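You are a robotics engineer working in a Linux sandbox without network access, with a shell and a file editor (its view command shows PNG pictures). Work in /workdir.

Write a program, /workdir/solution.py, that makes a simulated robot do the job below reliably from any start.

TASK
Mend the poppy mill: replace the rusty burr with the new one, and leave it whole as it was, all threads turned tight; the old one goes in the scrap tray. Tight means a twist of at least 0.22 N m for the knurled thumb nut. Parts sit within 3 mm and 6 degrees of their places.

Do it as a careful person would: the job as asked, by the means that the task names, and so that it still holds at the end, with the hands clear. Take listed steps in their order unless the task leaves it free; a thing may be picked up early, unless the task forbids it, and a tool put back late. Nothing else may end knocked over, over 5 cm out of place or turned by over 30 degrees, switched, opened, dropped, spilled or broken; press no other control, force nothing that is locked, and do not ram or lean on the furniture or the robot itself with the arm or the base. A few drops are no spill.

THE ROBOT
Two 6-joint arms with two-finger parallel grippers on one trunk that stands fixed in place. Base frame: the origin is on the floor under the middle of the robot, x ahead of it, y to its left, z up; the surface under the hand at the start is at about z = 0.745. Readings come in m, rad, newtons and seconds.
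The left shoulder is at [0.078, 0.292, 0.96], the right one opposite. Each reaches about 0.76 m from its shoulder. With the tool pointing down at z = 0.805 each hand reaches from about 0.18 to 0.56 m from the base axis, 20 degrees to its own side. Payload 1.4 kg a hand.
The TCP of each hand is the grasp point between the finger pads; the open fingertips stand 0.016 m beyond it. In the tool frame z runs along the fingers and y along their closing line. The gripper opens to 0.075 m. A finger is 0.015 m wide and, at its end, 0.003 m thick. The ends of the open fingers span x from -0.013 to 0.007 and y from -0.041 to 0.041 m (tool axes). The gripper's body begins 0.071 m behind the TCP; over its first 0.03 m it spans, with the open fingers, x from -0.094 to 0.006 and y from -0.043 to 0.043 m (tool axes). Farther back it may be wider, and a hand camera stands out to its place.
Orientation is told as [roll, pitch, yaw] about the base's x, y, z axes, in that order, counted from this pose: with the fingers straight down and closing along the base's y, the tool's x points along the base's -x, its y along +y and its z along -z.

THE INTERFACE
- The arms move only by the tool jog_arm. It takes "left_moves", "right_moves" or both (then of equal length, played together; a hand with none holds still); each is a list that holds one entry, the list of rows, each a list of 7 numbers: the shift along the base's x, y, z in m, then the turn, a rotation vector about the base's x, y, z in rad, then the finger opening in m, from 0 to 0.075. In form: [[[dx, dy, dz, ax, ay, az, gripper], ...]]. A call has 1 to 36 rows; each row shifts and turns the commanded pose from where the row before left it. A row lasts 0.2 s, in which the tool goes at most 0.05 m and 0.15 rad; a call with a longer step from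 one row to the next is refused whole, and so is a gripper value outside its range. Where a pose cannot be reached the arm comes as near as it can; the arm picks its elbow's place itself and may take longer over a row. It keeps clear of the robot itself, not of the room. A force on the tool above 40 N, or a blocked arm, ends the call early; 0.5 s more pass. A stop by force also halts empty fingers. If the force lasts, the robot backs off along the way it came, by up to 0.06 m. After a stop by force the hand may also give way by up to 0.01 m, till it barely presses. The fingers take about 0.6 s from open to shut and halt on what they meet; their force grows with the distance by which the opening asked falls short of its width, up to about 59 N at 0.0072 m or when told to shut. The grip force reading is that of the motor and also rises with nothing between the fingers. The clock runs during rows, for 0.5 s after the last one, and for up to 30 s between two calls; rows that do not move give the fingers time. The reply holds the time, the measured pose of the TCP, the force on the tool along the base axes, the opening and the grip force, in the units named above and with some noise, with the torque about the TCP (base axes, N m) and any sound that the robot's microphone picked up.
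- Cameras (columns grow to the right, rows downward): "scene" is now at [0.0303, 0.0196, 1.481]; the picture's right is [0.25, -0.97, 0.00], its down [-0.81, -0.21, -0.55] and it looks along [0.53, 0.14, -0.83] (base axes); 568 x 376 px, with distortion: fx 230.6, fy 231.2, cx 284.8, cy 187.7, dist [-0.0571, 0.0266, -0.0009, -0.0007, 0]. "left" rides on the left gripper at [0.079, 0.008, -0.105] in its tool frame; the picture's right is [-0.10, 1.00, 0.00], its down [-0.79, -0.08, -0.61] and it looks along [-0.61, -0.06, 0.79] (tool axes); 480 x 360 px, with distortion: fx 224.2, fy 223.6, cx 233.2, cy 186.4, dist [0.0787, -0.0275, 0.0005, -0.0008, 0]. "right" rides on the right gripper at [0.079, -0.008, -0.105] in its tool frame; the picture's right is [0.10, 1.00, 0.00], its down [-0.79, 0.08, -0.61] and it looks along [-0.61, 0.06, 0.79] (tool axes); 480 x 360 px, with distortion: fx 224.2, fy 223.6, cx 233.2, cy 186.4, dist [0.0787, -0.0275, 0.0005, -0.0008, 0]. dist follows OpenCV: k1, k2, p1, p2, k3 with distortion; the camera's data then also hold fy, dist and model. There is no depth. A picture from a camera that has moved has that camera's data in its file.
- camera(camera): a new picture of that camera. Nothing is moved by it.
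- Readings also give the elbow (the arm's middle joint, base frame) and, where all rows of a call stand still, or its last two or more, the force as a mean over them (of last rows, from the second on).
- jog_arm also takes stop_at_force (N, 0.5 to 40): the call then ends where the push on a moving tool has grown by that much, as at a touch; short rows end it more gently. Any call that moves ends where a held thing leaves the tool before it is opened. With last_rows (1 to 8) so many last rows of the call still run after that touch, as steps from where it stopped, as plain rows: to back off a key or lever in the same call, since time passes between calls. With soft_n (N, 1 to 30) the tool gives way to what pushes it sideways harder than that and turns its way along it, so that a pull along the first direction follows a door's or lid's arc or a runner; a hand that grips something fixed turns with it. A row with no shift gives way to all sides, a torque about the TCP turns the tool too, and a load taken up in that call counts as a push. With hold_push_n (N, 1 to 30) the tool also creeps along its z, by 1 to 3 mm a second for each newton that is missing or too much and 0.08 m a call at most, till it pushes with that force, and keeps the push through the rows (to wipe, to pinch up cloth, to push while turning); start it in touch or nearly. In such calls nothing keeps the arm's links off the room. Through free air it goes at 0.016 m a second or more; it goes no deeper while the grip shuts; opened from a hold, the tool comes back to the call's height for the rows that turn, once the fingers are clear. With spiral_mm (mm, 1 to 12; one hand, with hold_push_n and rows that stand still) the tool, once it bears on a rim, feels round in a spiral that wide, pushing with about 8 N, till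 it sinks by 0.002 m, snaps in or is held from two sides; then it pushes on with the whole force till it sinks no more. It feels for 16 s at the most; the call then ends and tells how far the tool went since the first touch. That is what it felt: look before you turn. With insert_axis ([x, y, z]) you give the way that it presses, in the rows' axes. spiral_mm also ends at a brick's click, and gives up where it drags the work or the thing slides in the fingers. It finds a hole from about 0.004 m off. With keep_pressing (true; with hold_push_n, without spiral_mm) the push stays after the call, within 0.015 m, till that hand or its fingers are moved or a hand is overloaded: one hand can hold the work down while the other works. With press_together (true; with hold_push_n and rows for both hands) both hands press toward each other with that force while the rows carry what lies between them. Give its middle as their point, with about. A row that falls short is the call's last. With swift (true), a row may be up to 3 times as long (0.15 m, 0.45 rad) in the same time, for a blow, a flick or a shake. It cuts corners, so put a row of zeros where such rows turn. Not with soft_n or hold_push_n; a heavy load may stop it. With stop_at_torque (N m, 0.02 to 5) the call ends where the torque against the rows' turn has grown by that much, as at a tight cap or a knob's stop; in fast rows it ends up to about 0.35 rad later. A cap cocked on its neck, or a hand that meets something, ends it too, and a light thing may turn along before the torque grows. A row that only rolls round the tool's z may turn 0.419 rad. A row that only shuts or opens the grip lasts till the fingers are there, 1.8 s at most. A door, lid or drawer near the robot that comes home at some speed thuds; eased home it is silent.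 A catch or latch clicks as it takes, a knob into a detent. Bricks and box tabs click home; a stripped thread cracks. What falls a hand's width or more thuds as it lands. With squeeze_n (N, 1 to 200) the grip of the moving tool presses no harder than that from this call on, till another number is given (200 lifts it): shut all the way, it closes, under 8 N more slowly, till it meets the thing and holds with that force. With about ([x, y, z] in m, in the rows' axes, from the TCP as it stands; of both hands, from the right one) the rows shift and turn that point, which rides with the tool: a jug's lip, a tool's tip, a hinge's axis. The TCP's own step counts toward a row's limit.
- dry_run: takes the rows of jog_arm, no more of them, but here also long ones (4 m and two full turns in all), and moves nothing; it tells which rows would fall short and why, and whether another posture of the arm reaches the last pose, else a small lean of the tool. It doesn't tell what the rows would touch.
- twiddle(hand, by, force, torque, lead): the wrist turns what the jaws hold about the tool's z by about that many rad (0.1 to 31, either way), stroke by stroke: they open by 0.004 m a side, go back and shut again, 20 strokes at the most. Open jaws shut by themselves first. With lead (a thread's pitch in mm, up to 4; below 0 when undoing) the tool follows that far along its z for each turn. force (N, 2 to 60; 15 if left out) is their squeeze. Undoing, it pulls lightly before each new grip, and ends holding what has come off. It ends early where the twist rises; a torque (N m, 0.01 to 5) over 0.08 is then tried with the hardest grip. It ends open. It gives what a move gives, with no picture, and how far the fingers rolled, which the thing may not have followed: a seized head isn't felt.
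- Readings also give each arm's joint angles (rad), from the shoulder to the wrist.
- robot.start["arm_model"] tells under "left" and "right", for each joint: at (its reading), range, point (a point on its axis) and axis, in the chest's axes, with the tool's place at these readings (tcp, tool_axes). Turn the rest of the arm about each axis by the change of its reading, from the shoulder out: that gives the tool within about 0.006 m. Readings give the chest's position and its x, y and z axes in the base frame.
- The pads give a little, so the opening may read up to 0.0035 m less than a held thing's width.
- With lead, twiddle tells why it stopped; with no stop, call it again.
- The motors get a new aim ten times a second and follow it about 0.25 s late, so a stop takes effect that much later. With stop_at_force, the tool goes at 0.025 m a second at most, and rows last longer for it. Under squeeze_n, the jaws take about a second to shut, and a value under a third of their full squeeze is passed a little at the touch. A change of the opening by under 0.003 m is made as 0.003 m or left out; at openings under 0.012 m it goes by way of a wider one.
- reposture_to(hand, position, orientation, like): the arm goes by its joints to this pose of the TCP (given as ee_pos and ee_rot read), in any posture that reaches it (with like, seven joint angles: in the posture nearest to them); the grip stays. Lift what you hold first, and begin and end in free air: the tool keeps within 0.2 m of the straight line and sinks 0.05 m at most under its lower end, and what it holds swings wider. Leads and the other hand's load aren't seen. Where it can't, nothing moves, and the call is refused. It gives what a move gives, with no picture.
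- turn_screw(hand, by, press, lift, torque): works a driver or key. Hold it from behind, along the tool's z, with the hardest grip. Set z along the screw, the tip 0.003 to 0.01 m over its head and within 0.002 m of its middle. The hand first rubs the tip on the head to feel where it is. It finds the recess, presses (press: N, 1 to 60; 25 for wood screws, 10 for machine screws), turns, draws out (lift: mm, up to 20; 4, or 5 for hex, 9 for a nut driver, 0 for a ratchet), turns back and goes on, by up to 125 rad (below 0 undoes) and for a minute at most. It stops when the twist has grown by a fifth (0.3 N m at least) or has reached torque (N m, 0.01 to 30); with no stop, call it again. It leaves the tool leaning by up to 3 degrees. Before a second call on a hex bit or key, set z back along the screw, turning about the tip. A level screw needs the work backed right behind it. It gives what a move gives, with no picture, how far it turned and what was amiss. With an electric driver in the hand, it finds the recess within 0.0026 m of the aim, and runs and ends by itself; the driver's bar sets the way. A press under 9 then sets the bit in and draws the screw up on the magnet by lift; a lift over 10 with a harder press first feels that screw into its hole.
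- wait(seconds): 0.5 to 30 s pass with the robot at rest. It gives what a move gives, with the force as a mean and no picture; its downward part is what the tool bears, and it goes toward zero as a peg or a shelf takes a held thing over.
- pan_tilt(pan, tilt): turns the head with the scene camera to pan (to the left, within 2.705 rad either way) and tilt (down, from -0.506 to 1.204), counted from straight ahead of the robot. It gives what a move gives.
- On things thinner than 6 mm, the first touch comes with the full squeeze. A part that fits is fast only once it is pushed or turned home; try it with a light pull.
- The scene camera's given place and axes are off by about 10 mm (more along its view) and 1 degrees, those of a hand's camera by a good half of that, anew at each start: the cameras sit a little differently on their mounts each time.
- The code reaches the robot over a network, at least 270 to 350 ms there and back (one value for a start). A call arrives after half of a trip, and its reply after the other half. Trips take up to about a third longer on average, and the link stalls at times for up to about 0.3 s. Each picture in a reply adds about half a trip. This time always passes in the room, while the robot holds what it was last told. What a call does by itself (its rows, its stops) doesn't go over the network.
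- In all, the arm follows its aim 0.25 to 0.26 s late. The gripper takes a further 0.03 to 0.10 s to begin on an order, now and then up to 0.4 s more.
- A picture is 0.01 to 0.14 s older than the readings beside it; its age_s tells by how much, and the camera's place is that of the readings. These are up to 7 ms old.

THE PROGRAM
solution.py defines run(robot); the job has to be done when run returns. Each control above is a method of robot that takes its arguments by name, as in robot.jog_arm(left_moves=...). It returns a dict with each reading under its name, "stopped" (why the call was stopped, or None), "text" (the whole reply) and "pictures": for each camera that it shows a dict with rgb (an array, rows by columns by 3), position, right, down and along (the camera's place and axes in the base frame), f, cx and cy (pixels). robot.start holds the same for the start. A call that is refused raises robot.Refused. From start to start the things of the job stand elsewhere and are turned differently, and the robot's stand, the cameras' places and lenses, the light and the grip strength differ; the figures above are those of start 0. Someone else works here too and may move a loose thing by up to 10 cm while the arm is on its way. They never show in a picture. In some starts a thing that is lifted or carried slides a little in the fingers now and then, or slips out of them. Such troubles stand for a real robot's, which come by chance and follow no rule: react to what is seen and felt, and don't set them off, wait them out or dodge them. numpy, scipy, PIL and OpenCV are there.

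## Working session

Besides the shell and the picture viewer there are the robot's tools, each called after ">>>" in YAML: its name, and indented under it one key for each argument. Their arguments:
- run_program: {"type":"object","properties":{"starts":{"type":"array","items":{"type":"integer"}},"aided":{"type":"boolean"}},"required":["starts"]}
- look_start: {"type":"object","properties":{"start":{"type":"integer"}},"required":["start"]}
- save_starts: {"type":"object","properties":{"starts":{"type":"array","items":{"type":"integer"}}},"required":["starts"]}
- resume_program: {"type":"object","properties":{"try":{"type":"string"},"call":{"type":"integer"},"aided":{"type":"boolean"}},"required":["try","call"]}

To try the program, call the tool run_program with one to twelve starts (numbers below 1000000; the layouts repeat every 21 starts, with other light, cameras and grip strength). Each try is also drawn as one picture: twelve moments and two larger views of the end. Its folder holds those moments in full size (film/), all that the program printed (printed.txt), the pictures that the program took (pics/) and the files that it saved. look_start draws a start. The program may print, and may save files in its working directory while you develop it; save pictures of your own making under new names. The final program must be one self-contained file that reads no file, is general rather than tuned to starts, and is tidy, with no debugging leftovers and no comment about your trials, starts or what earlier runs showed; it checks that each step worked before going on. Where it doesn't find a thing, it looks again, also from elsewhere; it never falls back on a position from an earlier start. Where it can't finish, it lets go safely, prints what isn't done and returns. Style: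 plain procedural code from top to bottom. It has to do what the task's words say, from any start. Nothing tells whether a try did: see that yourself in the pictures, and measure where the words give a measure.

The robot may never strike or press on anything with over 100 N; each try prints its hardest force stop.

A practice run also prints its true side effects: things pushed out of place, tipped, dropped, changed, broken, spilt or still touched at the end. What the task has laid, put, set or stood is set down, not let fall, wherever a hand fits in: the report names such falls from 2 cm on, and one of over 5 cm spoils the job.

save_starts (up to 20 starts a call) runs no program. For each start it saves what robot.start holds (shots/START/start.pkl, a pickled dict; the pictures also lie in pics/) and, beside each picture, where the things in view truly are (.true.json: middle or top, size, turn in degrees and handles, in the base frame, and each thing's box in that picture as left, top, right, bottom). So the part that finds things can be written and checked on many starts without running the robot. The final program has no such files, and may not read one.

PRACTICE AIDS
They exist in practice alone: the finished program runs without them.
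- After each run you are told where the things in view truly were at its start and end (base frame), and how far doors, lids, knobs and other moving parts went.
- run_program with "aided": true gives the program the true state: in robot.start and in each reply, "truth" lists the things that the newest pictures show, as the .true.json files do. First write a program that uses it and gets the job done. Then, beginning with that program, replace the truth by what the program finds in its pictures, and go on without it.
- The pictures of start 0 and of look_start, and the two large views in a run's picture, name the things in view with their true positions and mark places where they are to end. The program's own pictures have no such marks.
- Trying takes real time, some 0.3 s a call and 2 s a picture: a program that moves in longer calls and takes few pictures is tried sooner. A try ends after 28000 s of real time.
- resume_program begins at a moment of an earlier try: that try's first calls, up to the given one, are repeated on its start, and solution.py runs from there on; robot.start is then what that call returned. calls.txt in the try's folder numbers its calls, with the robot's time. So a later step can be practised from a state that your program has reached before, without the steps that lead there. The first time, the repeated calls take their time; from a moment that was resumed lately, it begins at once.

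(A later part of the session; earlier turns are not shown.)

```bash
cd /workdir && wc -l src/*.py && cat src/a_base.py
```

```text
  441 src/a_base.py
  351 src/b_vision.py
  106 src/c_plan.py
  531 src/d_steps.py
 1429 total
"""Mends the poppy mill.

The left hand takes the mill apart, parks the parts on the table and builds it up again with the
new burr. The right hand takes the rusty burr to the scrap tray.

The arms are soft and their readings are off, so every picture of the mill also corrects a model
of the arm that took it. Heights are counted from the table top, and the place of a hand is its
grip point, just behind the finger tips.
"""
from types import SimpleNamespace

import cv2
import numpy as np
from numpy.linalg import inv, norm, solve
from scipy.spatial.transform import Rotation

MM = 0.001
DEG = np.pi / 180
UP = np.array([0.0, 0.0, 1.0])
TABLE = 0.745

# The arms. The joints give like springs, and friction keeps them short of their aim.
JOINTS = [0, 1, 3, 4, 5, 6]
STIFFNESS = np.array([80.0, 80.0, 80.0, 10.0, 10.0, 10.0])
FRICTION = np.array([0.008, 0.021, 0.019, 0.014, 0.011, 0.009])
LAG = np.array([0.0, 0.0, 0.0, 0.09, 0.09, 0.09])
LEAST_MOVE = np.array([0.0015, 0.003, 0.004, 0.003, 0.003, 0.003])
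LOAD_SAG = np.array([0.0, 0.003, 0.003, 0.008, 0.008, 0.0])
ELBOW_LIMIT = 2.5
TRUNK_FRONT = 0.19

# Errors of an arm's readings: joint zeros, sag under the reach and under the hand's own weight,
# place of the base, seat of the hand, and a remainder that holds only near one posture.
USUAL_ERRORS = np.r_[np.zeros(6), 0, 0.07, 0, 0.08, 0.04, 0, 0, 0.05, 0.06, 0.03, 0, 0, np.zeros(15)]
ERROR_SPREAD = np.r_[[0.035] * 6, [0.04] * 12, 0.015, 0.015, 0.005, [0.001] * 3, [0.008] * 3,
                     [0.0007] * 3, [0.004] * 3]
REMAINDER = slice(27, 33)

# The hand, in tool axes from the grip point. A finger's outline is given from its pad.
DOWN = np.diag([-1.0, 1.0, -1.0])
GRIP_POINT = np.array([0.0, 0.0, 10.0]) * MM
HAND_MASS = np.array([-40.0, 0.0, -120.0]) * MM
WIDE_OPEN = 0.075
FINGER = np.array([[-55.9, 2.4, -52.1], [-34.5, 1.0, -27.4], [-15.2, 0.1, -4.0], [-4.8, 0.0, 6.0], [6.0, 0.0, 6.0],
                   [6.0, 2.6, 6.0], [7.3, 6.5, -22.0], [7.8, 15.5, -45.0], [8.1, 20.6, -58.0]]) * MM
FINGER_ROOT = np.array([[9.0, 27.0, -70.0], [9.0, 27.0, -85.0], [-75.0, 3.0, -76.0]]) * MM
RAIL = np.array([[9.0, -70.0, -68.0], [9.0, 70.0, -68.0], [9.0, 70.0, -110.0], [9.0, -70.0, -110.0]]) * MM
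BODY = np.r_[np.mgrid[-100:12:7j, -75:75:9j, -66:-65].reshape(3, -1).T,
             np.mgrid[54:104:3j, -28:28:3j, -140:-90:3j].reshape(3, -1).T] * MM

# The mill.
AXLE_TOP = 0.152
AXLE_RADIUS = 0.004
PIN = 0.006
PITCH = 0.00125
FREE_TURNS = 5.6
NUT_GRIP = 0.0105
TWIST = 0.40

world = SimpleNamespace()


class Trouble(Exception):
    """A step did not work."""


# ---------------------------------------------------------------- geometry

def turn(vector):
    return cv2.Rodrigues(np.asarray(vector, float))[0]


def turn_of(R):
    return Rotation.from_matrix(R).as_rotvec()


def axes_of(vectors):
    u, _, v = np.linalg.svd(np.array(vectors, float).T)
    return u @ v


def wrap(angle, period=2 * np.pi):
    return (angle + period / 2) % period - period / 2


def attitude(yaw, lean):
    """Tool axes. With a positive lean the fingers point forward, away from the hand's camera."""
    return turn(yaw * UP) @ turn([0, -lean, 0]) @ DOWN


def yaw_of(R):
    return np.arctan2(-R[0, 1], R[1, 1])


def heading(yaw):
    return np.array([np.cos(yaw), np.sin(yaw), 0.0])


def circle(count, power=2):
    """Points round a unit circle, or with a high power round a square with blunt corners."""
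    angles = np.arange(count) * 2 * np.pi / count
    points = np.c_[np.cos(angles), np.sin(angles), np.zeros(count)]
    return points / norm(points, power, axis=1)[:, None]


def subdivide(corners, count):
    """Evenly spread points on each stretch between corners, and the way the line runs at each."""
    steps = np.diff(corners, axis=0)
    shares = (np.arange(count)[:, None] + 0.5) / count
    return (corners[:-1, None] + shares * steps[:, None]).reshape(-1, 3), np.repeat(steps, count, axis=0)


def both_fingers(points, opening):
    points = points + [0, opening / 2, 0]
    return np.r_[points, points * [1, -1, 1]]


# ---------------------------------------------------------------- the things of the job

def make_thing(name, bands, hue, seat=0, grip=0, width=0, bore=0, marks=None, extras=(), power=2, weight=0):
    """Sizes in mm, weight in N. A band is a cone (low radius, low z, high radius, high z) and an extra is one
    that stands out along the thing's x. The hue weighs log colours to tell the table from it."""
    return SimpleNamespace(name=name, bands=np.array(bands) * MM, hue=np.array(hue, np.float32), seat=seat * MM,
                           grip=grip * MM, width=width * MM, bore=bore * MM, marks=marks, power=power, weight=weight,
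                           extras=[(np.array([x, 0, 0]) * MM, np.array(band) * MM) for x, band in extras],
                           p=None, R=np.eye(3), doubt=0.0, place="table")


def rings(centres, radius, z):
    """Small level circles along a thing's x, as points and tangents."""
    unit = circle(12)
    points = np.concatenate([unit * radius + [x, 0, z] for x in centres]) * MM
    return points, np.tile(np.cross(UP, unit), (len(centres), 1))


def crank_marks():
    sides = [subdivide(np.array([[18.0, y, 45.0], [56.0, y, 45.0]]) * MM, 10) for y in (-7.0, 7.0)]
    return tuple(np.concatenate(column) for column in zip(*sides, rings([70], 11.5, 78), rings([70], 12, 58)))


def make_things():
    crank = [(x, (9, 40, 9, 46)) for x in (22, 34, 46, 58)] + [(70, (13, 44, 13, 80))]
    burr = dict(bands=[(27, 0, 27, 12)], seat=42, grip=11.5, width=54, bore=4.5, marks=rings([-16, 16], 2.7, 12),
                weight=2.6)
    world.foot = make_thing("mill", [(67.3, 7.2, 67.9, 29.2)], (3, -3, 0),
                            marks=rings([-16, 16], 2, 49))
    world.old = make_thing("rusty burr", hue=(0, 3, 0), **burr)
    world.new = make_thing("new burr", hue=(0, 0, -3), **burr)
    world.runner = make_thing("runner", [(27, 0, 27, 14)], (2.5, 0, 0), 54, 12.5, 54, 4.5, rings([-16, 16], 2, 20),
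                              weight=3.0)
    world.hopper = make_thing("hopper", [(24, 0, 24, 6), (24, 6, 29.1, 36.7), (15, 36.7, 15, 48)], (0, 0, 2.5),
                              68, 31, 57, marks=crank_marks(), extras=crank, weight=5.0)
    world.collar = make_thing("collar", [(12, 0, 12, 12)], (0, 0, -4), 116, 12, 24, 5, weight=0.3)
    world.nut = make_thing("nut", [(17.8, 4, 17.8, 14)], (0, -2, 3), 128, 12, 35, 4, weight=0.8)
    world.cap = make_thing("cap", [(8.8, 0, 8.4, 15.5)], (2, 0, 0), 143, 12.5, 18)
    world.tray = make_thing("scrap tray", [(55.5, 4, 55, 21.5)], (-2, 2, 0), power=12)
    world.stack = [world.old, world.runner, world.hopper, world.collar, world.nut, world.cap]
    world.things = [world.foot, world.tray, world.new] + world.stack
    for part in world.stack:
        part.place = "mill"
    world.crank_yaw = None
    world.board = None


def mill_shape():
    """The foot with the parts that are on it and what shows of the axle, as one thing."""
    bands = list(world.foot.bands) + [np.array([18, 29.2, 18, 42]) * MM]
    extras = []
    for part in world.stack:
        lift = np.array([0, part.p[2], 0, part.p[2]])
        bands += list(part.bands + lift)
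        extras += [(part.R @ middle, band + lift) for middle, band in part.extras if world.crank_yaw is not None]
    if bands[-1][3] < AXLE_TOP:
        bands.append([AXLE_RADIUS, bands[-1][3], AXLE_RADIUS, AXLE_TOP - 0.4 * MM])
    return SimpleNamespace(bands=np.array(bands), extras=extras, p=world.foot.p, R=np.eye(3), bore=0, power=2)


def move_mill(p):
    world.foot.p = np.array([p[0], p[1], 0.0])
    for part in world.stack:
        part.p = world.foot.p + (part.seat if part.p is None else part.p[2]) * UP


def cones(thing):
    """The middle of each cone of a thing in its own axes, with the cone's band."""
    return [(np.zeros(3), band) for band in thing.bands] + thing.extras


def cone_points(middle, band, power=2):
    unit = circle(24, power)
    return middle + np.r_[unit * band[0] + band[1] * UP, unit * band[2] + band[3] * UP]


# ---------------------------------------------------------------- model of an arm

def make_arm(start, name, side):
    model = start["arm_model"][name]
    origin = np.array(start["chest position"]) - TABLE * UP
    axis = np.array(model["axis"])[JOINTS]
    low, high = np.array(model["range"])[JOINTS].T
    high[2] = min(high[2], ELBOW_LIMIT)
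    return SimpleNamespace(name=name, side=side, at=np.array(model["at"])[JOINTS], low=low, high=high,
                           point=np.array(model["point"])[JOINTS] + origin, axis=axis / norm(axis, axis=1)[:, None],
                           tcp=np.array(model["tcp"]) + origin, tool=axes_of(model["tool_axes"]),
                           errors=USUAL_ERRORS.copy(), doubt=np.diag(ERROR_SPREAD ** 2),
                           friction=FRICTION.copy(), bias=np.zeros(6), opening=WIDE_OPEN,
                           part=None, load=0.0, checked_at=None)


def forward(arm, q):
    """Pose and Jacobian of the TCP as the robot reckons them."""
    R, shift, axes, points = np.eye(3), np.zeros(3), [], []
    for axis, point, angle in zip(arm.axis, arm.point, q - arm.at):
        axes.append(R @ axis)
        points.append(R @ point + shift)
        R = R @ turn(axis * angle)
        shift = points[-1] - R @ point
    p = R @ arm.tcp + shift
    return p, R @ arm.tool, np.c_[np.cross(axes, p - np.array(points)), axes].T


def sag_loads(arm, q):
    _, R, J = forward(arm, q)
    return -J[2], J[3:].T @ np.cross(UP, R @ HAND_MASS)


def true_pose(arm, q):
    """Pose and Jacobian of the grip point, with the arm's known errors taken out."""
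    errors = arm.errors
    reach, wrist = sag_loads(arm, q)
    p, R, J = forward(arm, q + errors[0:6] + (errors[6:12] + LOAD_SAG * arm.load) * reach + errors[12:18] * wrist)
    lever = R @ (GRIP_POINT + errors[21:24])
    J[:3] += np.cross(J[3:].T, lever).T
    return p + lever + errors[18:21] + errors[27:30], turn(errors[30:33]) @ R @ turn(errors[24:27]), J


def error_slopes(arm):
    """How the hand's shift and turn depend on each of the arm's errors."""
    _, R, J = true_pose(arm, arm.q)
    reach, wrist = sag_loads(arm, arm.q)
    return np.c_[J, J * reach, J * wrist, np.eye(6, 3), np.kron(np.eye(2), R), np.eye(6)]


def bearing(arm, p):
    return np.arctan2(p[1] - arm.point[0, 1], p[0] - arm.point[0, 0])


def joints_for(arm, p, R, q=None):
    """Joint readings that truly give a pose, and the angle by which they stay within their ranges."""
    if q is None:
        out = bearing(arm, p)
        q = np.array([-arm.side * out, 0.6, 1.6, 1.0, 1.57, arm.side * wrap(yaw_of(R) - out)])
    for _ in range(20):
        p_now, R_now, J = true_pose(arm, q)
        miss = np.r_[p - p_now, turn_of(R @ R_now.T)]
        if np.abs(miss).max() < 5e-5:
            return q, min((q - arm.low).min(), (arm.high - q).min())
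        step = solve(J.T @ J + 1e-5 * np.eye(6), J.T @ miss)
        q = q + step * min(1.0, 0.4 / np.abs(step).max())
    return q, -1.0


def set_joints(arm, q):
    arm.q = q
    arm.p, arm.R, _ = true_pose(arm, q)
    if arm.part:
        arm.part.p, arm.part.R = arm.p + arm.R @ arm.hold_p, arm.R @ arm.hold_R


def read(reply):
    """Take over the readings. The tool's pose is read more finely than the joints, so both count."""
    weights = np.repeat([10.0, 1.0], 3)
    for arm in (world.left, world.right):
        q = np.array(reply[arm.name + "_joint angles"])[JOINTS]
        p, R, J = forward(arm, q)
        R_read = Rotation.from_euler("xyz", reply[arm.name + "_ee_rot"]).as_matrix() @ DOWN
        miss = np.r_[reply[arm.name + "_ee_pos"] - TABLE * UP - p, turn_of(R_read @ R.T)] * weights
        J = J * weights[:, None]
        set_joints(arm, q + solve(J.T @ J + np.eye(6), J.T @ miss))
        arm.width = reply[arm.name + "_width"]


# ---------------------------------------------------------------- motion

def find_aim(arm, reply):
    """After a pose out of reach the robot's aim is not known, so aim it at where the hand is."""
    try:
        world.robot.reposture_to(hand=arm.name, position=reply[arm.name + "_ee_pos"], orientation=reply[arm.name + "_ee_rot"],
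                                 like=reply[arm.name + "_joint angles"])
    except world.robot.Refused:
        pass


def send(arm, commands, **options):
    """Play joint commands, one a row."""
    commands = np.clip(commands, arm.low + 0.01, arm.high + 0.05 * (np.arange(6) == 2) - 0.01)
    p, R, _ = forward(arm, arm.command)
    rows = []
    for q in commands:
        p_next, R_next, _ = forward(arm, q)
        step = np.r_[p_next - p, turn_of(R_next @ R.T)].round(7)
        count = int(max(norm(step[:3]) / 0.049, norm(step[3:]) / 0.148) / (3 if options.get("swift") else 1)) + 1
        rows += [(step / count).tolist() + [float(arm.opening)]] * count
        p, R = p_next, R_next
    arm.command = commands[-1]
    for begin in range(0, len(rows), 36):
        reply = world.robot.jog_arm(**{arm.name + "_moves": [rows[begin:begin + 36]]}, **options)
        read(reply)
        short = "out of reach" in reply["text"]
        if short:
            find_aim(arm, reply)
        if short or reply["stopped"]:
            arm.command = arm.q
            break
    if arm.part and arm.width < arm.part.width - 0.006:
        part, arm.part, arm.load = arm.part, None, 0.0
        part.place = "lost"
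        raise Trouble(f"the {part.name} slipped out of the fingers")
    if short or reply["stopped"]:
        raise Trouble(f"the {arm.name} arm was stopped")


def aim_for(arm, q, push=0.0):
    """The aim that holds the arm in a posture while it bears its load and pushes down with a force."""
    weight = arm.part.weight if arm.part else 0.0
    return q + arm.bias + (weight - push) * forward(arm, q)[2][2] / STIFFNESS


def drive(arm, path, push=0.0, free=True, **options):
    """Follow a joint path, each joint led by its friction, and end by pushing down with a force.
    Moves through free air also teach how much lead each joint needs."""
    start = anchor = arm.q
    padded = np.vstack([start, path, path[-1]])
    way, commands = np.zeros(6), []
    for behind, q, ahead in zip(padded, path, padded[2:]):
        moved = np.abs(q - anchor) > LEAST_MOVE
        way, anchor = np.where(moved, np.sign(q - anchor), way), np.where(moved, q, anchor)
        commands.append(aim_for(arm, q) + arm.friction * way + LAG * (ahead - behind) / 0.4)
    commands.append(aim_for(arm, path[-1], push) + arm.friction * way)
    arm.load = arm.part.weight if arm.part and push <= 0 else 0.0
    send(arm, commands, **options)
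    if free and not push:
        short = np.clip(path[-1] - arm.q, -0.01, 0.01) * (np.abs(arm.q - start) > 0.02)
        arm.bias = arm.bias + 0.3 * short
        arm.friction = np.clip(arm.friction + 0.2 * short * way, 0.5 * FRICTION, 2 * FRICTION)


def press(arm, push):
    """Push down, with the arm eased each time to where the held part leads it, till it sinks no more."""
    for _ in range(6):
        height = arm.p[2]
        drive(arm, [arm.q], push=push)
        if arm.p[2] > height - MM:
            return


def pace(arm, path, step, swing=0.25):
    """Spread a joint path over rows of at most that step and swing, with a soft start and end."""
    poses = [forward(arm, q) for q in path]
    lengths = np.cumsum([0] + [max(norm(b[0] - a[0]) / step, norm(turn_of(b[1] @ a[1].T)) / swing, 1e-9)
                               for a, b in zip(poses, poses[1:])])
    count = int(1.5 * lengths[-1]) + 1
    times = np.arange(1, count + 1) / count
    reached = (times - np.sin(2 * np.pi * times) / (4 * np.pi)) * lengths[-1]
    return [np.array([np.interp(length, lengths, column) for column in np.transpose(path)]) for length in reached]


def line(arm, p, R):
    """Joint path that takes the hand straight to a pose."""
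    swing = turn_of(R @ arm.R.T)
    count = int(max(norm(p - arm.p) / 0.02, norm(swing) / 0.1)) + 1
    path = [arm.q]
    for share in np.arange(1, count + 1) / count:
        q, room = joints_for(arm, arm.p + share * (p - arm.p), turn(share * swing) @ arm.R, path[-1])
        if room < -0.05:
            raise Trouble(f"the {arm.name} hand cannot reach")
        path.append(q)
    return path


def column(arm, q, top):
    """Joint path straight up from a posture to a height, or as far as the arm reaches."""
    p, R, _ = true_pose(arm, q)
    path = [q]
    while p[2] < top - MM:
        p = p + min(0.008, top - p[2]) * UP
        q, room = joints_for(arm, p, R, q)
        if room < 0.015:
            break
        path.append(q)
    return path


def go(arm, p, R, step=0.04, **options):
    drive(arm, pace(arm, line(arm, p, R), step, 0.13), **options)


def travel(arm, p, R):
    """Go up, across above everything on the table, and down to a pose."""
    goal, room = joints_for(arm, p, R)
    if room < 0:
        raise Trouble(f"the {arm.name} hand cannot reach")
    top = AXLE_TOP + 0.028 + (arm.part.grip if arm.part else 0.012)
    rise, sink = column(arm, arm.q, top), column(arm, goal, top)[::-1]
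    legs = [leg for leg in (rise, np.linspace(rise[-1], sink[0], 12), sink) if len(leg) > 1]
    drive(arm, [q for leg in legs for q in pace(arm, leg, 0.06)], swift=True)


def nudge(arm, p, tolerance, push=0.0):
    """Close in on a point with the shoulder and the wrist while friction holds the other joints."""
    last_way = np.zeros(6)
    for _ in range(6):
        miss = p - arm.p
        level = push > 0 or abs(miss[2]) < 1.2 * MM
        if level and norm(miss[:2]) < tolerance:
            return
        J = true_pose(arm, arm.q)[2][:3]
        change = np.zeros(6)
        if level:
            change[3:5] = solve(J[:2, 3:5], miss[:2])
        else:
            change[[1, 3, 4]] = solve(J[:, [1, 3, 4]], miss)
        change[np.abs(change) * norm(J, axis=0) < 0.6 * tolerance] = 0
        way = np.sign(change)
        fresh = aim_for(arm, arm.q, push) + change + 0.6 * arm.friction * way
        send(arm, [np.where(way * last_way > 0, arm.command + 0.8 * change, fresh)])
        last_way = way


def go_exactly(arm, p, R, tolerance, step=0.04):
    for _ in range(3):
        go(arm, p, R, step)
        if norm(p - arm.p) < 0.004 and norm(turn_of(R @ arm.R.T)) < 0.02:
            break
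    nudge(arm, p, tolerance)


def set_fingers(arm, opening):
    """Work the fingers, with the arm relaxed where it stands."""
    arm.opening = min(opening, WIDE_OPEN)
    send(arm, [arm.q + arm.bias])
```

```bash
cd /workdir && cat src/b_vision.py
```

```text
# ---------------------------------------------------------------- pictures

def make_view(picture):
    rgb = picture["rgb"].astype(np.float32)
    return SimpleNamespace(rgb=rgb, logs=np.log(rgb + 12), mask=np.zeros(rgb.shape[:2], np.uint8),
                           focus=np.array([picture["f"], picture.get("fy", picture["f"])]),
                           centre=np.array([picture["cx"], picture["cy"]]), dist=picture.get("dist", np.zeros(5)),
                           p=picture["position"] - TABLE * UP,
                           R=axes_of([picture["right"], picture["down"], picture["along"]]))


def pixels(view, points):
    local = (points - view.p) @ view.R
    x, y = np.moveaxis(local[..., :2] / np.maximum(local[..., 2:], MM), -1, 0)
    k1, k2, p1, p2, k3 = view.dist
    r2 = np.minimum(x * x + y * y, 2.2)
    scale = 1 + r2 * (k1 + r2 * (k2 + r2 * k3))
    bent = np.stack([x * scale + 2 * p1 * x * y + p2 * (r2 + 2 * x * x),
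                     y * scale + p1 * (r2 + 2 * y * y) + 2 * p2 * x * y], -1)
    return bent * view.focus + view.centre


def sample(image, uv):
    flat = uv.reshape(len(uv), -1, 2).astype(np.float32)
    values = cv2.remap(image, flat, None, cv2.INTER_LINEAR, borderMode=cv2.BORDER_REPLICATE)
    return values.reshape(uv.shape[:-1] + image.shape[2:])


def covered_by(mask, uv):
    """The mask's value at these pixels; all outside the picture counts as fully covered."""
    u, v = np.moveaxis(np.round(uv).astype(int), -1, 0)
    height, width = mask.shape
    inside = (u > 2) & (v > 2) & (u < width - 3) & (v < height - 3)
    return np.where(inside, mask[v * inside, u * inside], 255)


def paint(mask, view, points, value=255, convex=True):
    if ((points - view.p) @ view.R[:, 2]).min() > 0.002:
        corners = np.round(np.clip(pixels(view, points), -3000, 3000)).astype(np.int32)
        corners = cv2.convexHull(corners) if convex else corners
        cv2.fillPoly(mask, [corners], value)
        cv2.polylines(mask, [corners], True, value, 5)


def altered(original, **changes):
    return SimpleNamespace(**{**vars(original), **changes})


def masked(view, things):
    """The view with these things blanked out."""
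    result = altered(view, mask=view.mask.copy())
    for thing in things:
        for middle, band in cones(thing):
            paint(result.mask, view, thing.p + cone_points(middle, band, thing.power) @ thing.R.T)
    return result


def look_from_head():
    return make_view(world.robot.camera(camera="scene")["pictures"]["scene"])


def place_view(arm, view):
    view.p, view.R = arm.p + arm.R @ arm.camera_p, arm.R @ arm.camera_R


def look(arm):
    """A picture of the hand's camera with the hand blanked out. The wrist may have crept on since
    the last reading; the camera's stated axes tell by how much."""
    view = make_view(world.robot.camera(camera=arm.name)["pictures"][arm.name])
    _, R, J = forward(arm, arm.q)
    set_joints(arm, arm.q + np.r_[0, 0, 0, solve(J[3:, 3:], turn_of(view.R @ arm.stated_camera_R.T @ R.T))])
    place_view(arm, view)
    finger = subdivide(np.r_[FINGER, FINGER_ROOT, FINGER[:1]], 8)[0]
    for shape in np.split(both_fingers(finger, arm.width), 2) + [subdivide(np.r_[RAIL, RAIL[:1]], 12)[0]]:
        paint(view.mask, view, arm.p + shape @ arm.R.T, convex=False)
    return view


# ---------------------------------------------------------------- fitting outlines

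def trace(view, points, tangents, outward, pivot):
    """Edge points in a picture: pixel, outward normal, and how the pixel moves with a shift of the
    points and a turn about the pivot."""
    uv = pixels(view, points)
    moves = np.stack([pixels(view, points + 1e-5 * axis) - uv for axis in np.eye(3)], -1) / 1e-5
    along = np.einsum("nij,nj->ni", moves, tangents)
    normal = along[:, ::-1] * [1, -1] / (norm(along, axis=1)[:, None] + 1e-12)
    normal *= np.where(np.einsum("ni,nij,nj->n", normal, moves, outward) < 0, -1, 1)[:, None]
    return SimpleNamespace(points=points, uv=uv, normal=normal, tint=np.zeros((len(uv), 3)),
                           slope=np.concatenate([moves, np.cross((points - pivot)[:, None], moves)], -1))


def select(edges, chosen):
    return SimpleNamespace(**{name: values[chosen] for name, values in vars(edges).items()})


def outline(view, thing, change=np.zeros(6)):
    """The edges of a thing that show in a view, after a change of its pose (shift and turn).
    Each has the number of its band; those within the thing's silhouette are flagged as inner."""
    p, R = thing.p + change[:3], turn(change[3:]) @ thing.R
    eye = (view.p - p) @ R
    cover, pieces = np.zeros_like(view.mask), []
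    for level, (r0, z0, r1, z1) in enumerate(thing.bands):
        unit = circle(int(np.clip(r1 / (0.55 * MM), 24, 96)), thing.power)
        low, high, tangent = unit * r0 + z0 * UP, unit * r1 + z1 * UP, np.roll(unit, -1, 0) - np.roll(unit, 1, 0)
        paint(cover, view, p + np.r_[low, high] @ R.T, level)
        facing = (np.cross(tangent, high - low) * (eye - low)).sum(1)
        near = facing > 0
        walls = np.flatnonzero(near != np.roll(near, 1))
        walls -= np.abs(facing[walls - 1]) < np.abs(facing[walls])
        if level == 0 or r0 > thing.bands[level - 1, 2] + MM or z0 > thing.bands[level - 1, 3] + MM:
            pieces.append((low[near], tangent[near], level, False))
        pieces.append((high[~near], tangent[~near], level, False))
        pieces += [(*subdivide(np.array([low[i], high[i]]), int((z1 - z0) / (3 * MM))), level, False) for i in walls]
    for middle, band in thing.extras:
        paint(cover, view, p + cone_points(middle, band) @ R.T, int(np.searchsorted(thing.bands[:, 3], band[1])))
    if thing.bore:
        pieces.append((high[near], tangent[near], level, True))
        pieces.append((circle(12) * thing.bore + z1 * UP, np.cross(UP, circle(12)), level, True))
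    points, tangents = (np.concatenate([piece[i] for piece in pieces]) for i in (0, 1))
    edges = trace(view, p + points @ R.T, tangents @ R.T, points * [1, 1, 0] @ R.T, p)
    edges.level, edges.inner = (np.concatenate([[piece[i]] * len(piece[0]) for piece in pieces]) for i in (2, 3))
    edges.inner = edges.inner > 0
    edges.shown = covered_by(np.maximum(cover, view.mask), edges.uv) <= edges.level
    return edges


def edge_strength(steps, tint):
    """A step in colour counts along the edge's tint, or by its size where the edge has none."""
    return np.where(tint.any(-1), np.maximum((steps * tint).sum(-1), 0), norm(steps, axis=-1))


def find_edges(view, edges, window):
    """How far along its normal the best edge lies from each point, and how strong that edge is."""
    offsets = np.arange(-window - 1.5, window + 1.6, 0.5)
    beside = np.array([-1.0, 0.0, 1.0])[:, None] * (edges.normal[:, ::-1] * [-1, 1])[:, None, None]
    across = offsets[:, None, None] * edges.normal[:, None, None]
    profile = sample(view.rgb, edges.uv[:, None, None] + across + beside).mean(2)
    strength, offsets = edge_strength(profile[:, 4:] - profile[:, :-4], edges.tint[:, None]), offsets[3:-3]
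    before, here, after = strength[:, :-2], strength[:, 1:-1], strength[:, 2:]
    score = ((here >= before) & (here > after)) * here * np.exp(-0.5 * (offsets / window) ** 2)
    best = np.arange(len(score)), score.argmax(1)
    bend = np.minimum(before[best] - 2 * here[best] + after[best], -1e-6)
    return offsets[best[1]] + 0.25 * (before[best] - after[best]) / bend, here[best] * (score[best] > 0)


def refine(view, edges_at, doubt, change, windows):
    """Draw edges onto those of the picture. Gives the change of pose, the doubt left in it, and
    the share of the edges that the picture bears out."""
    doubt_left, share = doubt, 0.0
    for window in windows:
        edges = edges_at(change)
        if len(edges.uv) < 8:
            return change, doubt, 0.0
        offset, strength = find_edges(view, edges, window)
        slope = np.einsum("ni,nij->nj", edges.normal, edges.slope)
        found = strength > np.where(edges.tint.any(1), 8, 14)
        offset = np.where(found, offset, 0) + slope @ change
        for _ in range(4):
            miss = offset - slope @ change
            weights = found / (1 + (4 * miss / window) ** 2) / 0.5 ** 2
            doubt_left = inv(inv(doubt) + slope.T @ (weights[:, None] * slope))
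            change = doubt_left @ slope.T @ (weights * offset)
        share = np.mean(found & (np.abs(offset - slope @ change) < 1))
    return change, doubt_left, share


def scatter(view, edges, doubt):
    """The change of pose, among many within the doubt, that puts most points on edges."""
    random = np.random.default_rng(0)
    root, best = np.linalg.cholesky(doubt), np.zeros(6)
    for spread, gap in ((1.3, 2.0), (0.5, 1.5), (0.2, 1.0)) if len(edges.uv) else ():
        trials = best + spread * np.r_[np.zeros((1, 6)), random.normal(size=(700, 6))]
        uv = edges.uv + np.einsum("nij,tj->tni", edges.slope, trials @ root.T)
        steps = sample(view.rgb, uv + gap * edges.normal) - sample(view.rgb, uv - gap * edges.normal)
        score = np.tanh(edge_strength(steps, edges.tint) / 60).mean(1) - 0.003 * (trials ** 2).sum(1)
        best = trials[score.argmax()]
    return root @ best


def fit(view, thing, doubt):
    """Correct the pose of a thing whose place is nearly known. Gives the share of edges seen."""
    def edges_at(change):
        edges = outline(view, thing, change)
        return select(edges, edges.shown)

    change, _, share = refine(view, edges_at, doubt, scatter(view, edges_at(np.zeros(6)), doubt), (3, 2, 2))
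    if share > 0.5:
        thing.p, thing.R = thing.p + change[:3], turn(change[3:]) @ thing.R
    return share


def sweep(view, thing, reach):
    """Slide a thing's silhouette over the table, within a reach in x and y.
    Gives the best score, which is at most 1, with its place and axes."""
    pixel = norm(thing.p - view.p) / view.focus[0]
    gap = max(1.5, 0.14 * thing.bands[:, 2].max() / pixel)
    xs, ys = (np.linspace(-r, r, 2 * int(r / (0.7 * gap * pixel)) + 3) for r in np.ones(2) * reach)
    tone = cv2.GaussianBlur(view.logs @ thing.hue, (0, 0), gap / 3)
    best = -1.0, thing.p, thing.R
    for yaw in np.arange(0, 90, 90 if thing.power == 2 else 10) * DEG:
        edges = outline(view, thing, np.r_[0, 0, 0, yaw * UP])
        edges = select(edges, ~edges.inner & (edges.level < 2))
        for x in xs:
            shifts = np.c_[np.full(len(ys), x), ys, np.zeros(len(ys))]
            uv = pixels(view, edges.points + shifts[:, None])
            contrast = sample(tone, uv + gap * edges.normal) - sample(tone, uv - gap * edges.normal)
            shown = covered_by(view.mask, uv) == 0
            score = (np.tanh(np.maximum(contrast, -0.3)) * shown).sum(1) / np.maximum(shown.sum(1), 0.55 * len(edges.uv))
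            if score.max() > best[0]:
                best = score.max(), thing.p + shifts[score.argmax()], turn(yaw * UP) @ thing.R
    return best


def measure_yaw(view, thing, span):
    """Turn a thing about its axis, by up to the span, to where its marks lie on edges.
    Gives how well they stand out there, or 0 if they do not."""
    points, tangents = thing.marks
    angles = np.arange(-np.pi, np.pi, DEG)
    scores = []
    for angle in angles:
        R = thing.R @ turn(angle * UP)
        edges = trace(view, thing.p + points @ R.T, tangents @ R.T, points, thing.p)
        steps = sample(view.rgb, edges.uv + edges.normal) - sample(view.rgb, edges.uv - edges.normal)
        shown = covered_by(view.mask, edges.uv) == 0
        scores.append((np.tanh(norm(steps, axis=1) / 70) * shown).sum() / max(shown.sum(), 0.5 * len(shown)))
    scores = np.array(scores) - np.median(scores)
    best = np.where(np.abs(angles) <= span, scores, -1).argmax()
    if scores[best] < 0.12:
        return 0.0
    around = np.arange(-6, 7)
    weights = np.maximum(scores[(best + around) % len(scores)] - 0.6 * scores[best], 0)
    thing.R = thing.R @ turn((angles[best] + np.average(around, weights=weights) * DEG) * UP)
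    return scores[best]


# ---------------------------------------------------------------- what the pictures tell

def calibrate_camera(arm):
    """Find how the hand's camera truly sits by the outline of the open fingers."""
    view = look(arm)
    view.p, view.R = arm.camera_p, arm.camera_R
    points, tangents = (values[3:] for values in subdivide(FINGER, 6))
    points, tangents = both_fingers(points, arm.width), np.r_[tangents, tangents * [1, -1, 1]]

    def edges_at(change):
        moved = view.p + change[:3] + (points - view.p) @ turn(change[3:]).T
        edges = trace(view, moved, tangents, tangents, view.p)
        along = pixels(view, moved + 0.01 * tangents) - edges.uv
        edges.normal = along[:, ::-1] * [1, -1] * np.sign(points[:, 1:2]) / norm(along, axis=1)[:, None]
        edges.tint[:] = 0.58
        return edges

    edges = edges_at(np.zeros(6))
    tone = cv2.GaussianBlur(view.logs.mean(2), (0, 0), 2.0)
    shifts = np.mgrid[-16:17, -10:11, -18:19:2].reshape(3, -1).T * MM @ view.R.T
    uv = pixels(view, points + shifts[:, None])
    score = np.clip(sample(tone, uv + edges.normal) - sample(tone, uv - edges.normal), -0.05, 0.15).mean(1)
    doubt = np.diag(np.repeat([0.01, 0.008], 3) ** 2)
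    change, _, share = refine(view, edges_at, doubt, np.r_[shifts[score.argmax()], 0, 0, 0], (5, 3, 2, 2))
    if share > 0.6:
        back = turn(-change[3:])
        arm.camera_p, arm.camera_R = arm.camera_p - back @ change[:3], back @ arm.camera_R
    return share > 0.6


def forget_remainder(arm):
    """What was learnt of the arm's errors near one posture fades as the arm leaves that posture."""
    fade = np.ones(len(arm.errors))
    fade[REMAINDER] = 0.0 if arm.checked_at is None else np.exp(-norm(arm.q - arm.checked_at) / 0.6)
    arm.errors = arm.errors * fade
    arm.doubt = arm.doubt * np.outer(fade, fade) + np.diag((1 - fade ** 2) * (ERROR_SPREAD * (2.5 if arm.part else 1)) ** 2)
    set_joints(arm, arm.q)


def fit_upright(view, thing, shape, doubt, rough, rough_doubt):
    """Fit a thing from a rough start. The foot and the tray have strong edges within their outline,
    so where the fit is poor it is tried again from one that goes by their hue alone."""
    plain = thing in (world.foot, world.tray)

    def edges_at(change, levels=99):
        edges = outline(view, shape, change)
        edges.tint[edges.level == 0] = plain * thing.hue / norm(thing.hue)
        return select(edges, edges.shown & (edges.level < levels) & ((edges.level != 1) | (not plain)))

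    def fit_from(start, doubt_left, *_):
        return refine(view, edges_at, doubt, start + scatter(view, edges_at(start), 2 * doubt_left), (3, 2, 2))

    fits, rim = [fit_from(rough, rough_doubt)], edges_at(rough, 1)
    if plain and len(rim.uv) and fits[0][2] < 0.9:
        tone = view.logs @ thing.hue
        tone = np.clip(tone - np.median(sample(tone, rim.uv + 12 * rim.normal)), -0.9, 0)
        for image in (view.rgb, tone[..., None] * 30 * thing.hue):
            fits.append(fit_from(*refine(altered(view, rgb=image), lambda change: edges_at(change, 1), doubt, rough, (10, 5, 3))))
    return max(fits, key=lambda result: result[2])


def sight(arm, view, thing, reach=0.0):
    """Find a thing that stands on the table, where it was or within a reach of that. The fit
    corrects both the thing's place and the arm's errors. Tells whether the thing was seen."""
    forget_remainder(arm)
    place_view(arm, view)
    others = [mill_shape() if other is world.foot else other for other in world.things
              if other is not thing and other.place in ("table", "hand")]
    clear = masked(view, others)
    slopes = -error_slopes(arm)
    slopes[:3] += np.cross(slopes[3:].T, thing.p - arm.p).T
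    arm_doubt = slopes @ arm.doubt @ slopes.T
    score, p, R = sweep(clear, thing, reach + 3 * np.sqrt(arm_doubt[0, 0] + arm_doubt[1, 1] + thing.doubt ** 2) + 0.004)
    if score < 0.5:
        return False

    across = np.c_[np.linalg.svd([p - view.p])[2][1:], np.zeros((2, 3))]
    offset, blur = across[:, :3] @ (p - thing.p), (0.1 * thing.bands[0, 0] + 0.7 * MM) ** 2 * np.eye(2)
    own = np.diag(np.square([thing.doubt, thing.doubt, 0.1 * thing.doubt, 0, 0, 5 * DEG * (thing.power > 2)]) + 1e-10)
    if reach and offset @ solve(across @ (arm_doubt + own) @ across.T + blur, offset) > 16:
        own[0, 0] = own[1, 1] = reach ** 2
    doubt = arm_doubt + own
    gain = doubt @ across.T @ inv(across @ doubt @ across.T + blur)
    shape = mill_shape() if thing is world.foot else altered(thing, R=R)
    change, doubt_left, share = fit_upright(clear, thing, shape, doubt, gain @ offset, doubt - gain @ across @ doubt)
    if share < 0.55 or change @ solve(doubt, change) > 60:
        return False

    gain = arm.doubt @ slopes.T @ inv(doubt)
    arm.errors = arm.errors + gain @ change
    arm.doubt = arm.doubt - gain @ (doubt - doubt_left) @ gain.T
    arm.checked_at = arm.q
    set_joints(arm, arm.q)
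    place_view(arm, view)
    moved = own @ solve(doubt, change)
    thing.p, thing.R, thing.doubt = thing.p + moved[:3] * [1, 1, 0], turn(moved[5] * UP) @ R, min(thing.doubt, 3 * MM)
    move_mill(world.foot.p)
    return True


def sight_held(arm, view):
    """Measure how the held part sits between the fingers. Tells whether it was seen."""
    part = arm.part
    closing, axis = arm.R[:, 1], part.R[:, 2]
    axes = np.kron(np.eye(2), np.c_[np.cross(closing, axis), closing, axis])
    for scale in (1, 3):
        spread = np.array([2.5 * MM * scale, 0.6 * MM, 1.2 * MM * scale, 0.3 * DEG, 1.5 * DEG * scale, 0.1 * DEG])
        if fit(view, part, axes @ np.diag(spread ** 2) @ axes.T) > 0.5:
            arm.hold_p, arm.hold_R = arm.R.T @ (part.p - arm.p), arm.R.T @ part.R
            return True
    return False
```

```bash
cd /workdir && cat src/c_plan.py
```

```text
# ---------------------------------------------------------------- choosing attitudes and spots

def obstacles(ignored):
    """Upright cylinders (x, y, radius, top) round all that stands on the table but the ignored
    things. Of an ignored mill the crank's knob still counts."""
    solids = [(thing, cones(thing)) for thing in world.things
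              if thing.place == "table" and thing is not world.foot and thing not in ignored]
    mill = mill_shape()
    solids.append((mill, mill.extras[-1:] if world.foot in ignored else cones(mill)))
    rows = [[*(thing.p + thing.R @ middle)[:2], max(r0, r1) * (1 if thing.power == 2 else 1.35), thing.p[2] + top]
            for thing, parts in solids for middle, (r0, _, r1, top) in parts]
    return np.array(rows + [[*world.board[:2], 0.115, 0.012]] * (world.new not in ignored)).reshape(-1, 4)


def clearance(points, cylinders):
    beside = norm(points[:, None, :2] - cylinders[:, :2], axis=2) - cylinders[:, 2]
    return np.maximum(beside, points[:, 2:] - cylinders[:, 3]).min(initial=1.0)


def opening_for(part):
    return min(part.width + 0.022, WIDE_OPEN)


def attitudes(arm, part, place, choices, on_mill=False):
    """Those of the choices (yaw, lean) in which the hand can take a part at a place and lift it
    straight up without touching anything else, roomy ones first."""
    cylinders = obstacles([part, world.foot] if on_mill else [part])
    hand = np.r_[BODY, both_fingers(subdivide(np.r_[FINGER, FINGER_ROOT], 3)[0], opening_for(part))]
    p = place + part.grip * UP
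    top = (AXLE_TOP + 0.009 if on_mill else 0.09) + part.grip
    cramped = []
    for yaw, lean in choices:
        R = attitude(yaw, lean)
        points = p + hand @ R.T
        if abs(wrap(yaw - bearing(arm, p))) < 120 * DEG and points[:, 0].min() > TRUNK_FRONT and clearance(points, cylinders) > 0.008:
            q, room = joints_for(arm, np.r_[p[:2], top], R)
            room = min(room, joints_for(arm, p, R, q)[1]) if room > 0.02 else room
            if room > 0.1:
                yield yaw, lean
            elif room > 0.02:
                cramped.append((-room, yaw, lean))
    for _, yaw, lean in sorted(cramped):
        yield yaw, lean


def first(options, what):
    for option in options:
        return option
    raise Trouble(f"there is no way to {what}")


def sideways(arm, p, leans):
    """Choices with the hand turned across the arm, where it reaches far although it leans back."""
    yaws = (95, 100, 104, 107, 110, 112, 114, 85, 70, -95, -104, -110, 50, -70, 25, -50, 0, -25)
    return [(bearing(arm, p) + yaw * DEG, lean) for lean in leans for yaw in yaws]


def ahead(arm, p, leans):
    yaws = (0, 15, -15, 30, -30, 50, -50, 70, -70, 90, -90)
    return [(bearing(arm, p) + yaw * DEG, lean) for yaw in yaws for lean in leans]


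def mill_attitude(part):
    """The hopper is held with the crank between the fingers. For all else the hand leans back, so
    that the axle passes in front of it and the camera looks down along the axle."""
    arm, place = world.left, world.foot.p + part.seat * UP
    choices = sideways(arm, place, np.array([-20, -26]) * DEG)
    if part is world.hopper:
        choices = [(yaw_of(part.R if part.place == "mill" else world.runner.R) + (side + skew) * DEG, lean * DEG)
                   for lean in (0, 8, -10, 15, -20, 22, 28) for skew in (0, 10, -10, 22, -22) for side in (0, 180)]
    return first(attitudes(arm, part, place, choices, True), f"reach the {part.name} on the mill")


def free_spots(part, near):
    """Places on the bare table in front of the mill with room for a part and the fingers, nearest first.
    The tall hopper stays out of the hand's way at the mill, and all stays off the spot for the right hand."""
    cylinders = obstacles([])
    if part is not world.old and world.old.place == "mill":
        cylinders = np.r_[cylinders, [[*world.handover[:2], 0.11 if part.extras else 0.04, 1]]]
    if part.extras:
        cylinders = np.r_[cylinders, [[*world.foot.p[:2], 0.15, 1]]]
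    spots = np.mgrid[0.26:0.43:0.02, -0.16:0.47:0.02, 0:1].reshape(3, -1).T
    spots = spots[np.argsort(norm(spots - near, axis=1))]
    return [spot for spot in spots if clearance(spot[None] - UP, cylinders) > part.width / 2 + 0.04]


def gaze(arm, target, yaw, lean, height):
    """Bring the hand to where its camera sees a point just short of the finger tips, or as near
    to that as the arm reaches. The yaw is counted from the arm's own direction."""
    out = bearing(arm, target)
    R = attitude(out + yaw, lean)
    beside = np.array([0.018, 0.0, 0.0])
    ray = R @ (beside - arm.camera_p)
    p = target - R @ beside
    p = p + ray * (height - p[2]) / ray[2]
    for _ in range(40):
        if joints_for(arm, p, R)[1] > 0.05:
            return travel(arm, p, R)
        p = p - 0.01 * heading(out)
    raise Trouble(f"the {arm.name} hand finds no place to look from")


def rest(arm):
    travel(arm, np.array([0.24, 0.47 * arm.side, 0.22]), attitude(0.6 * arm.side, 0.1))
```

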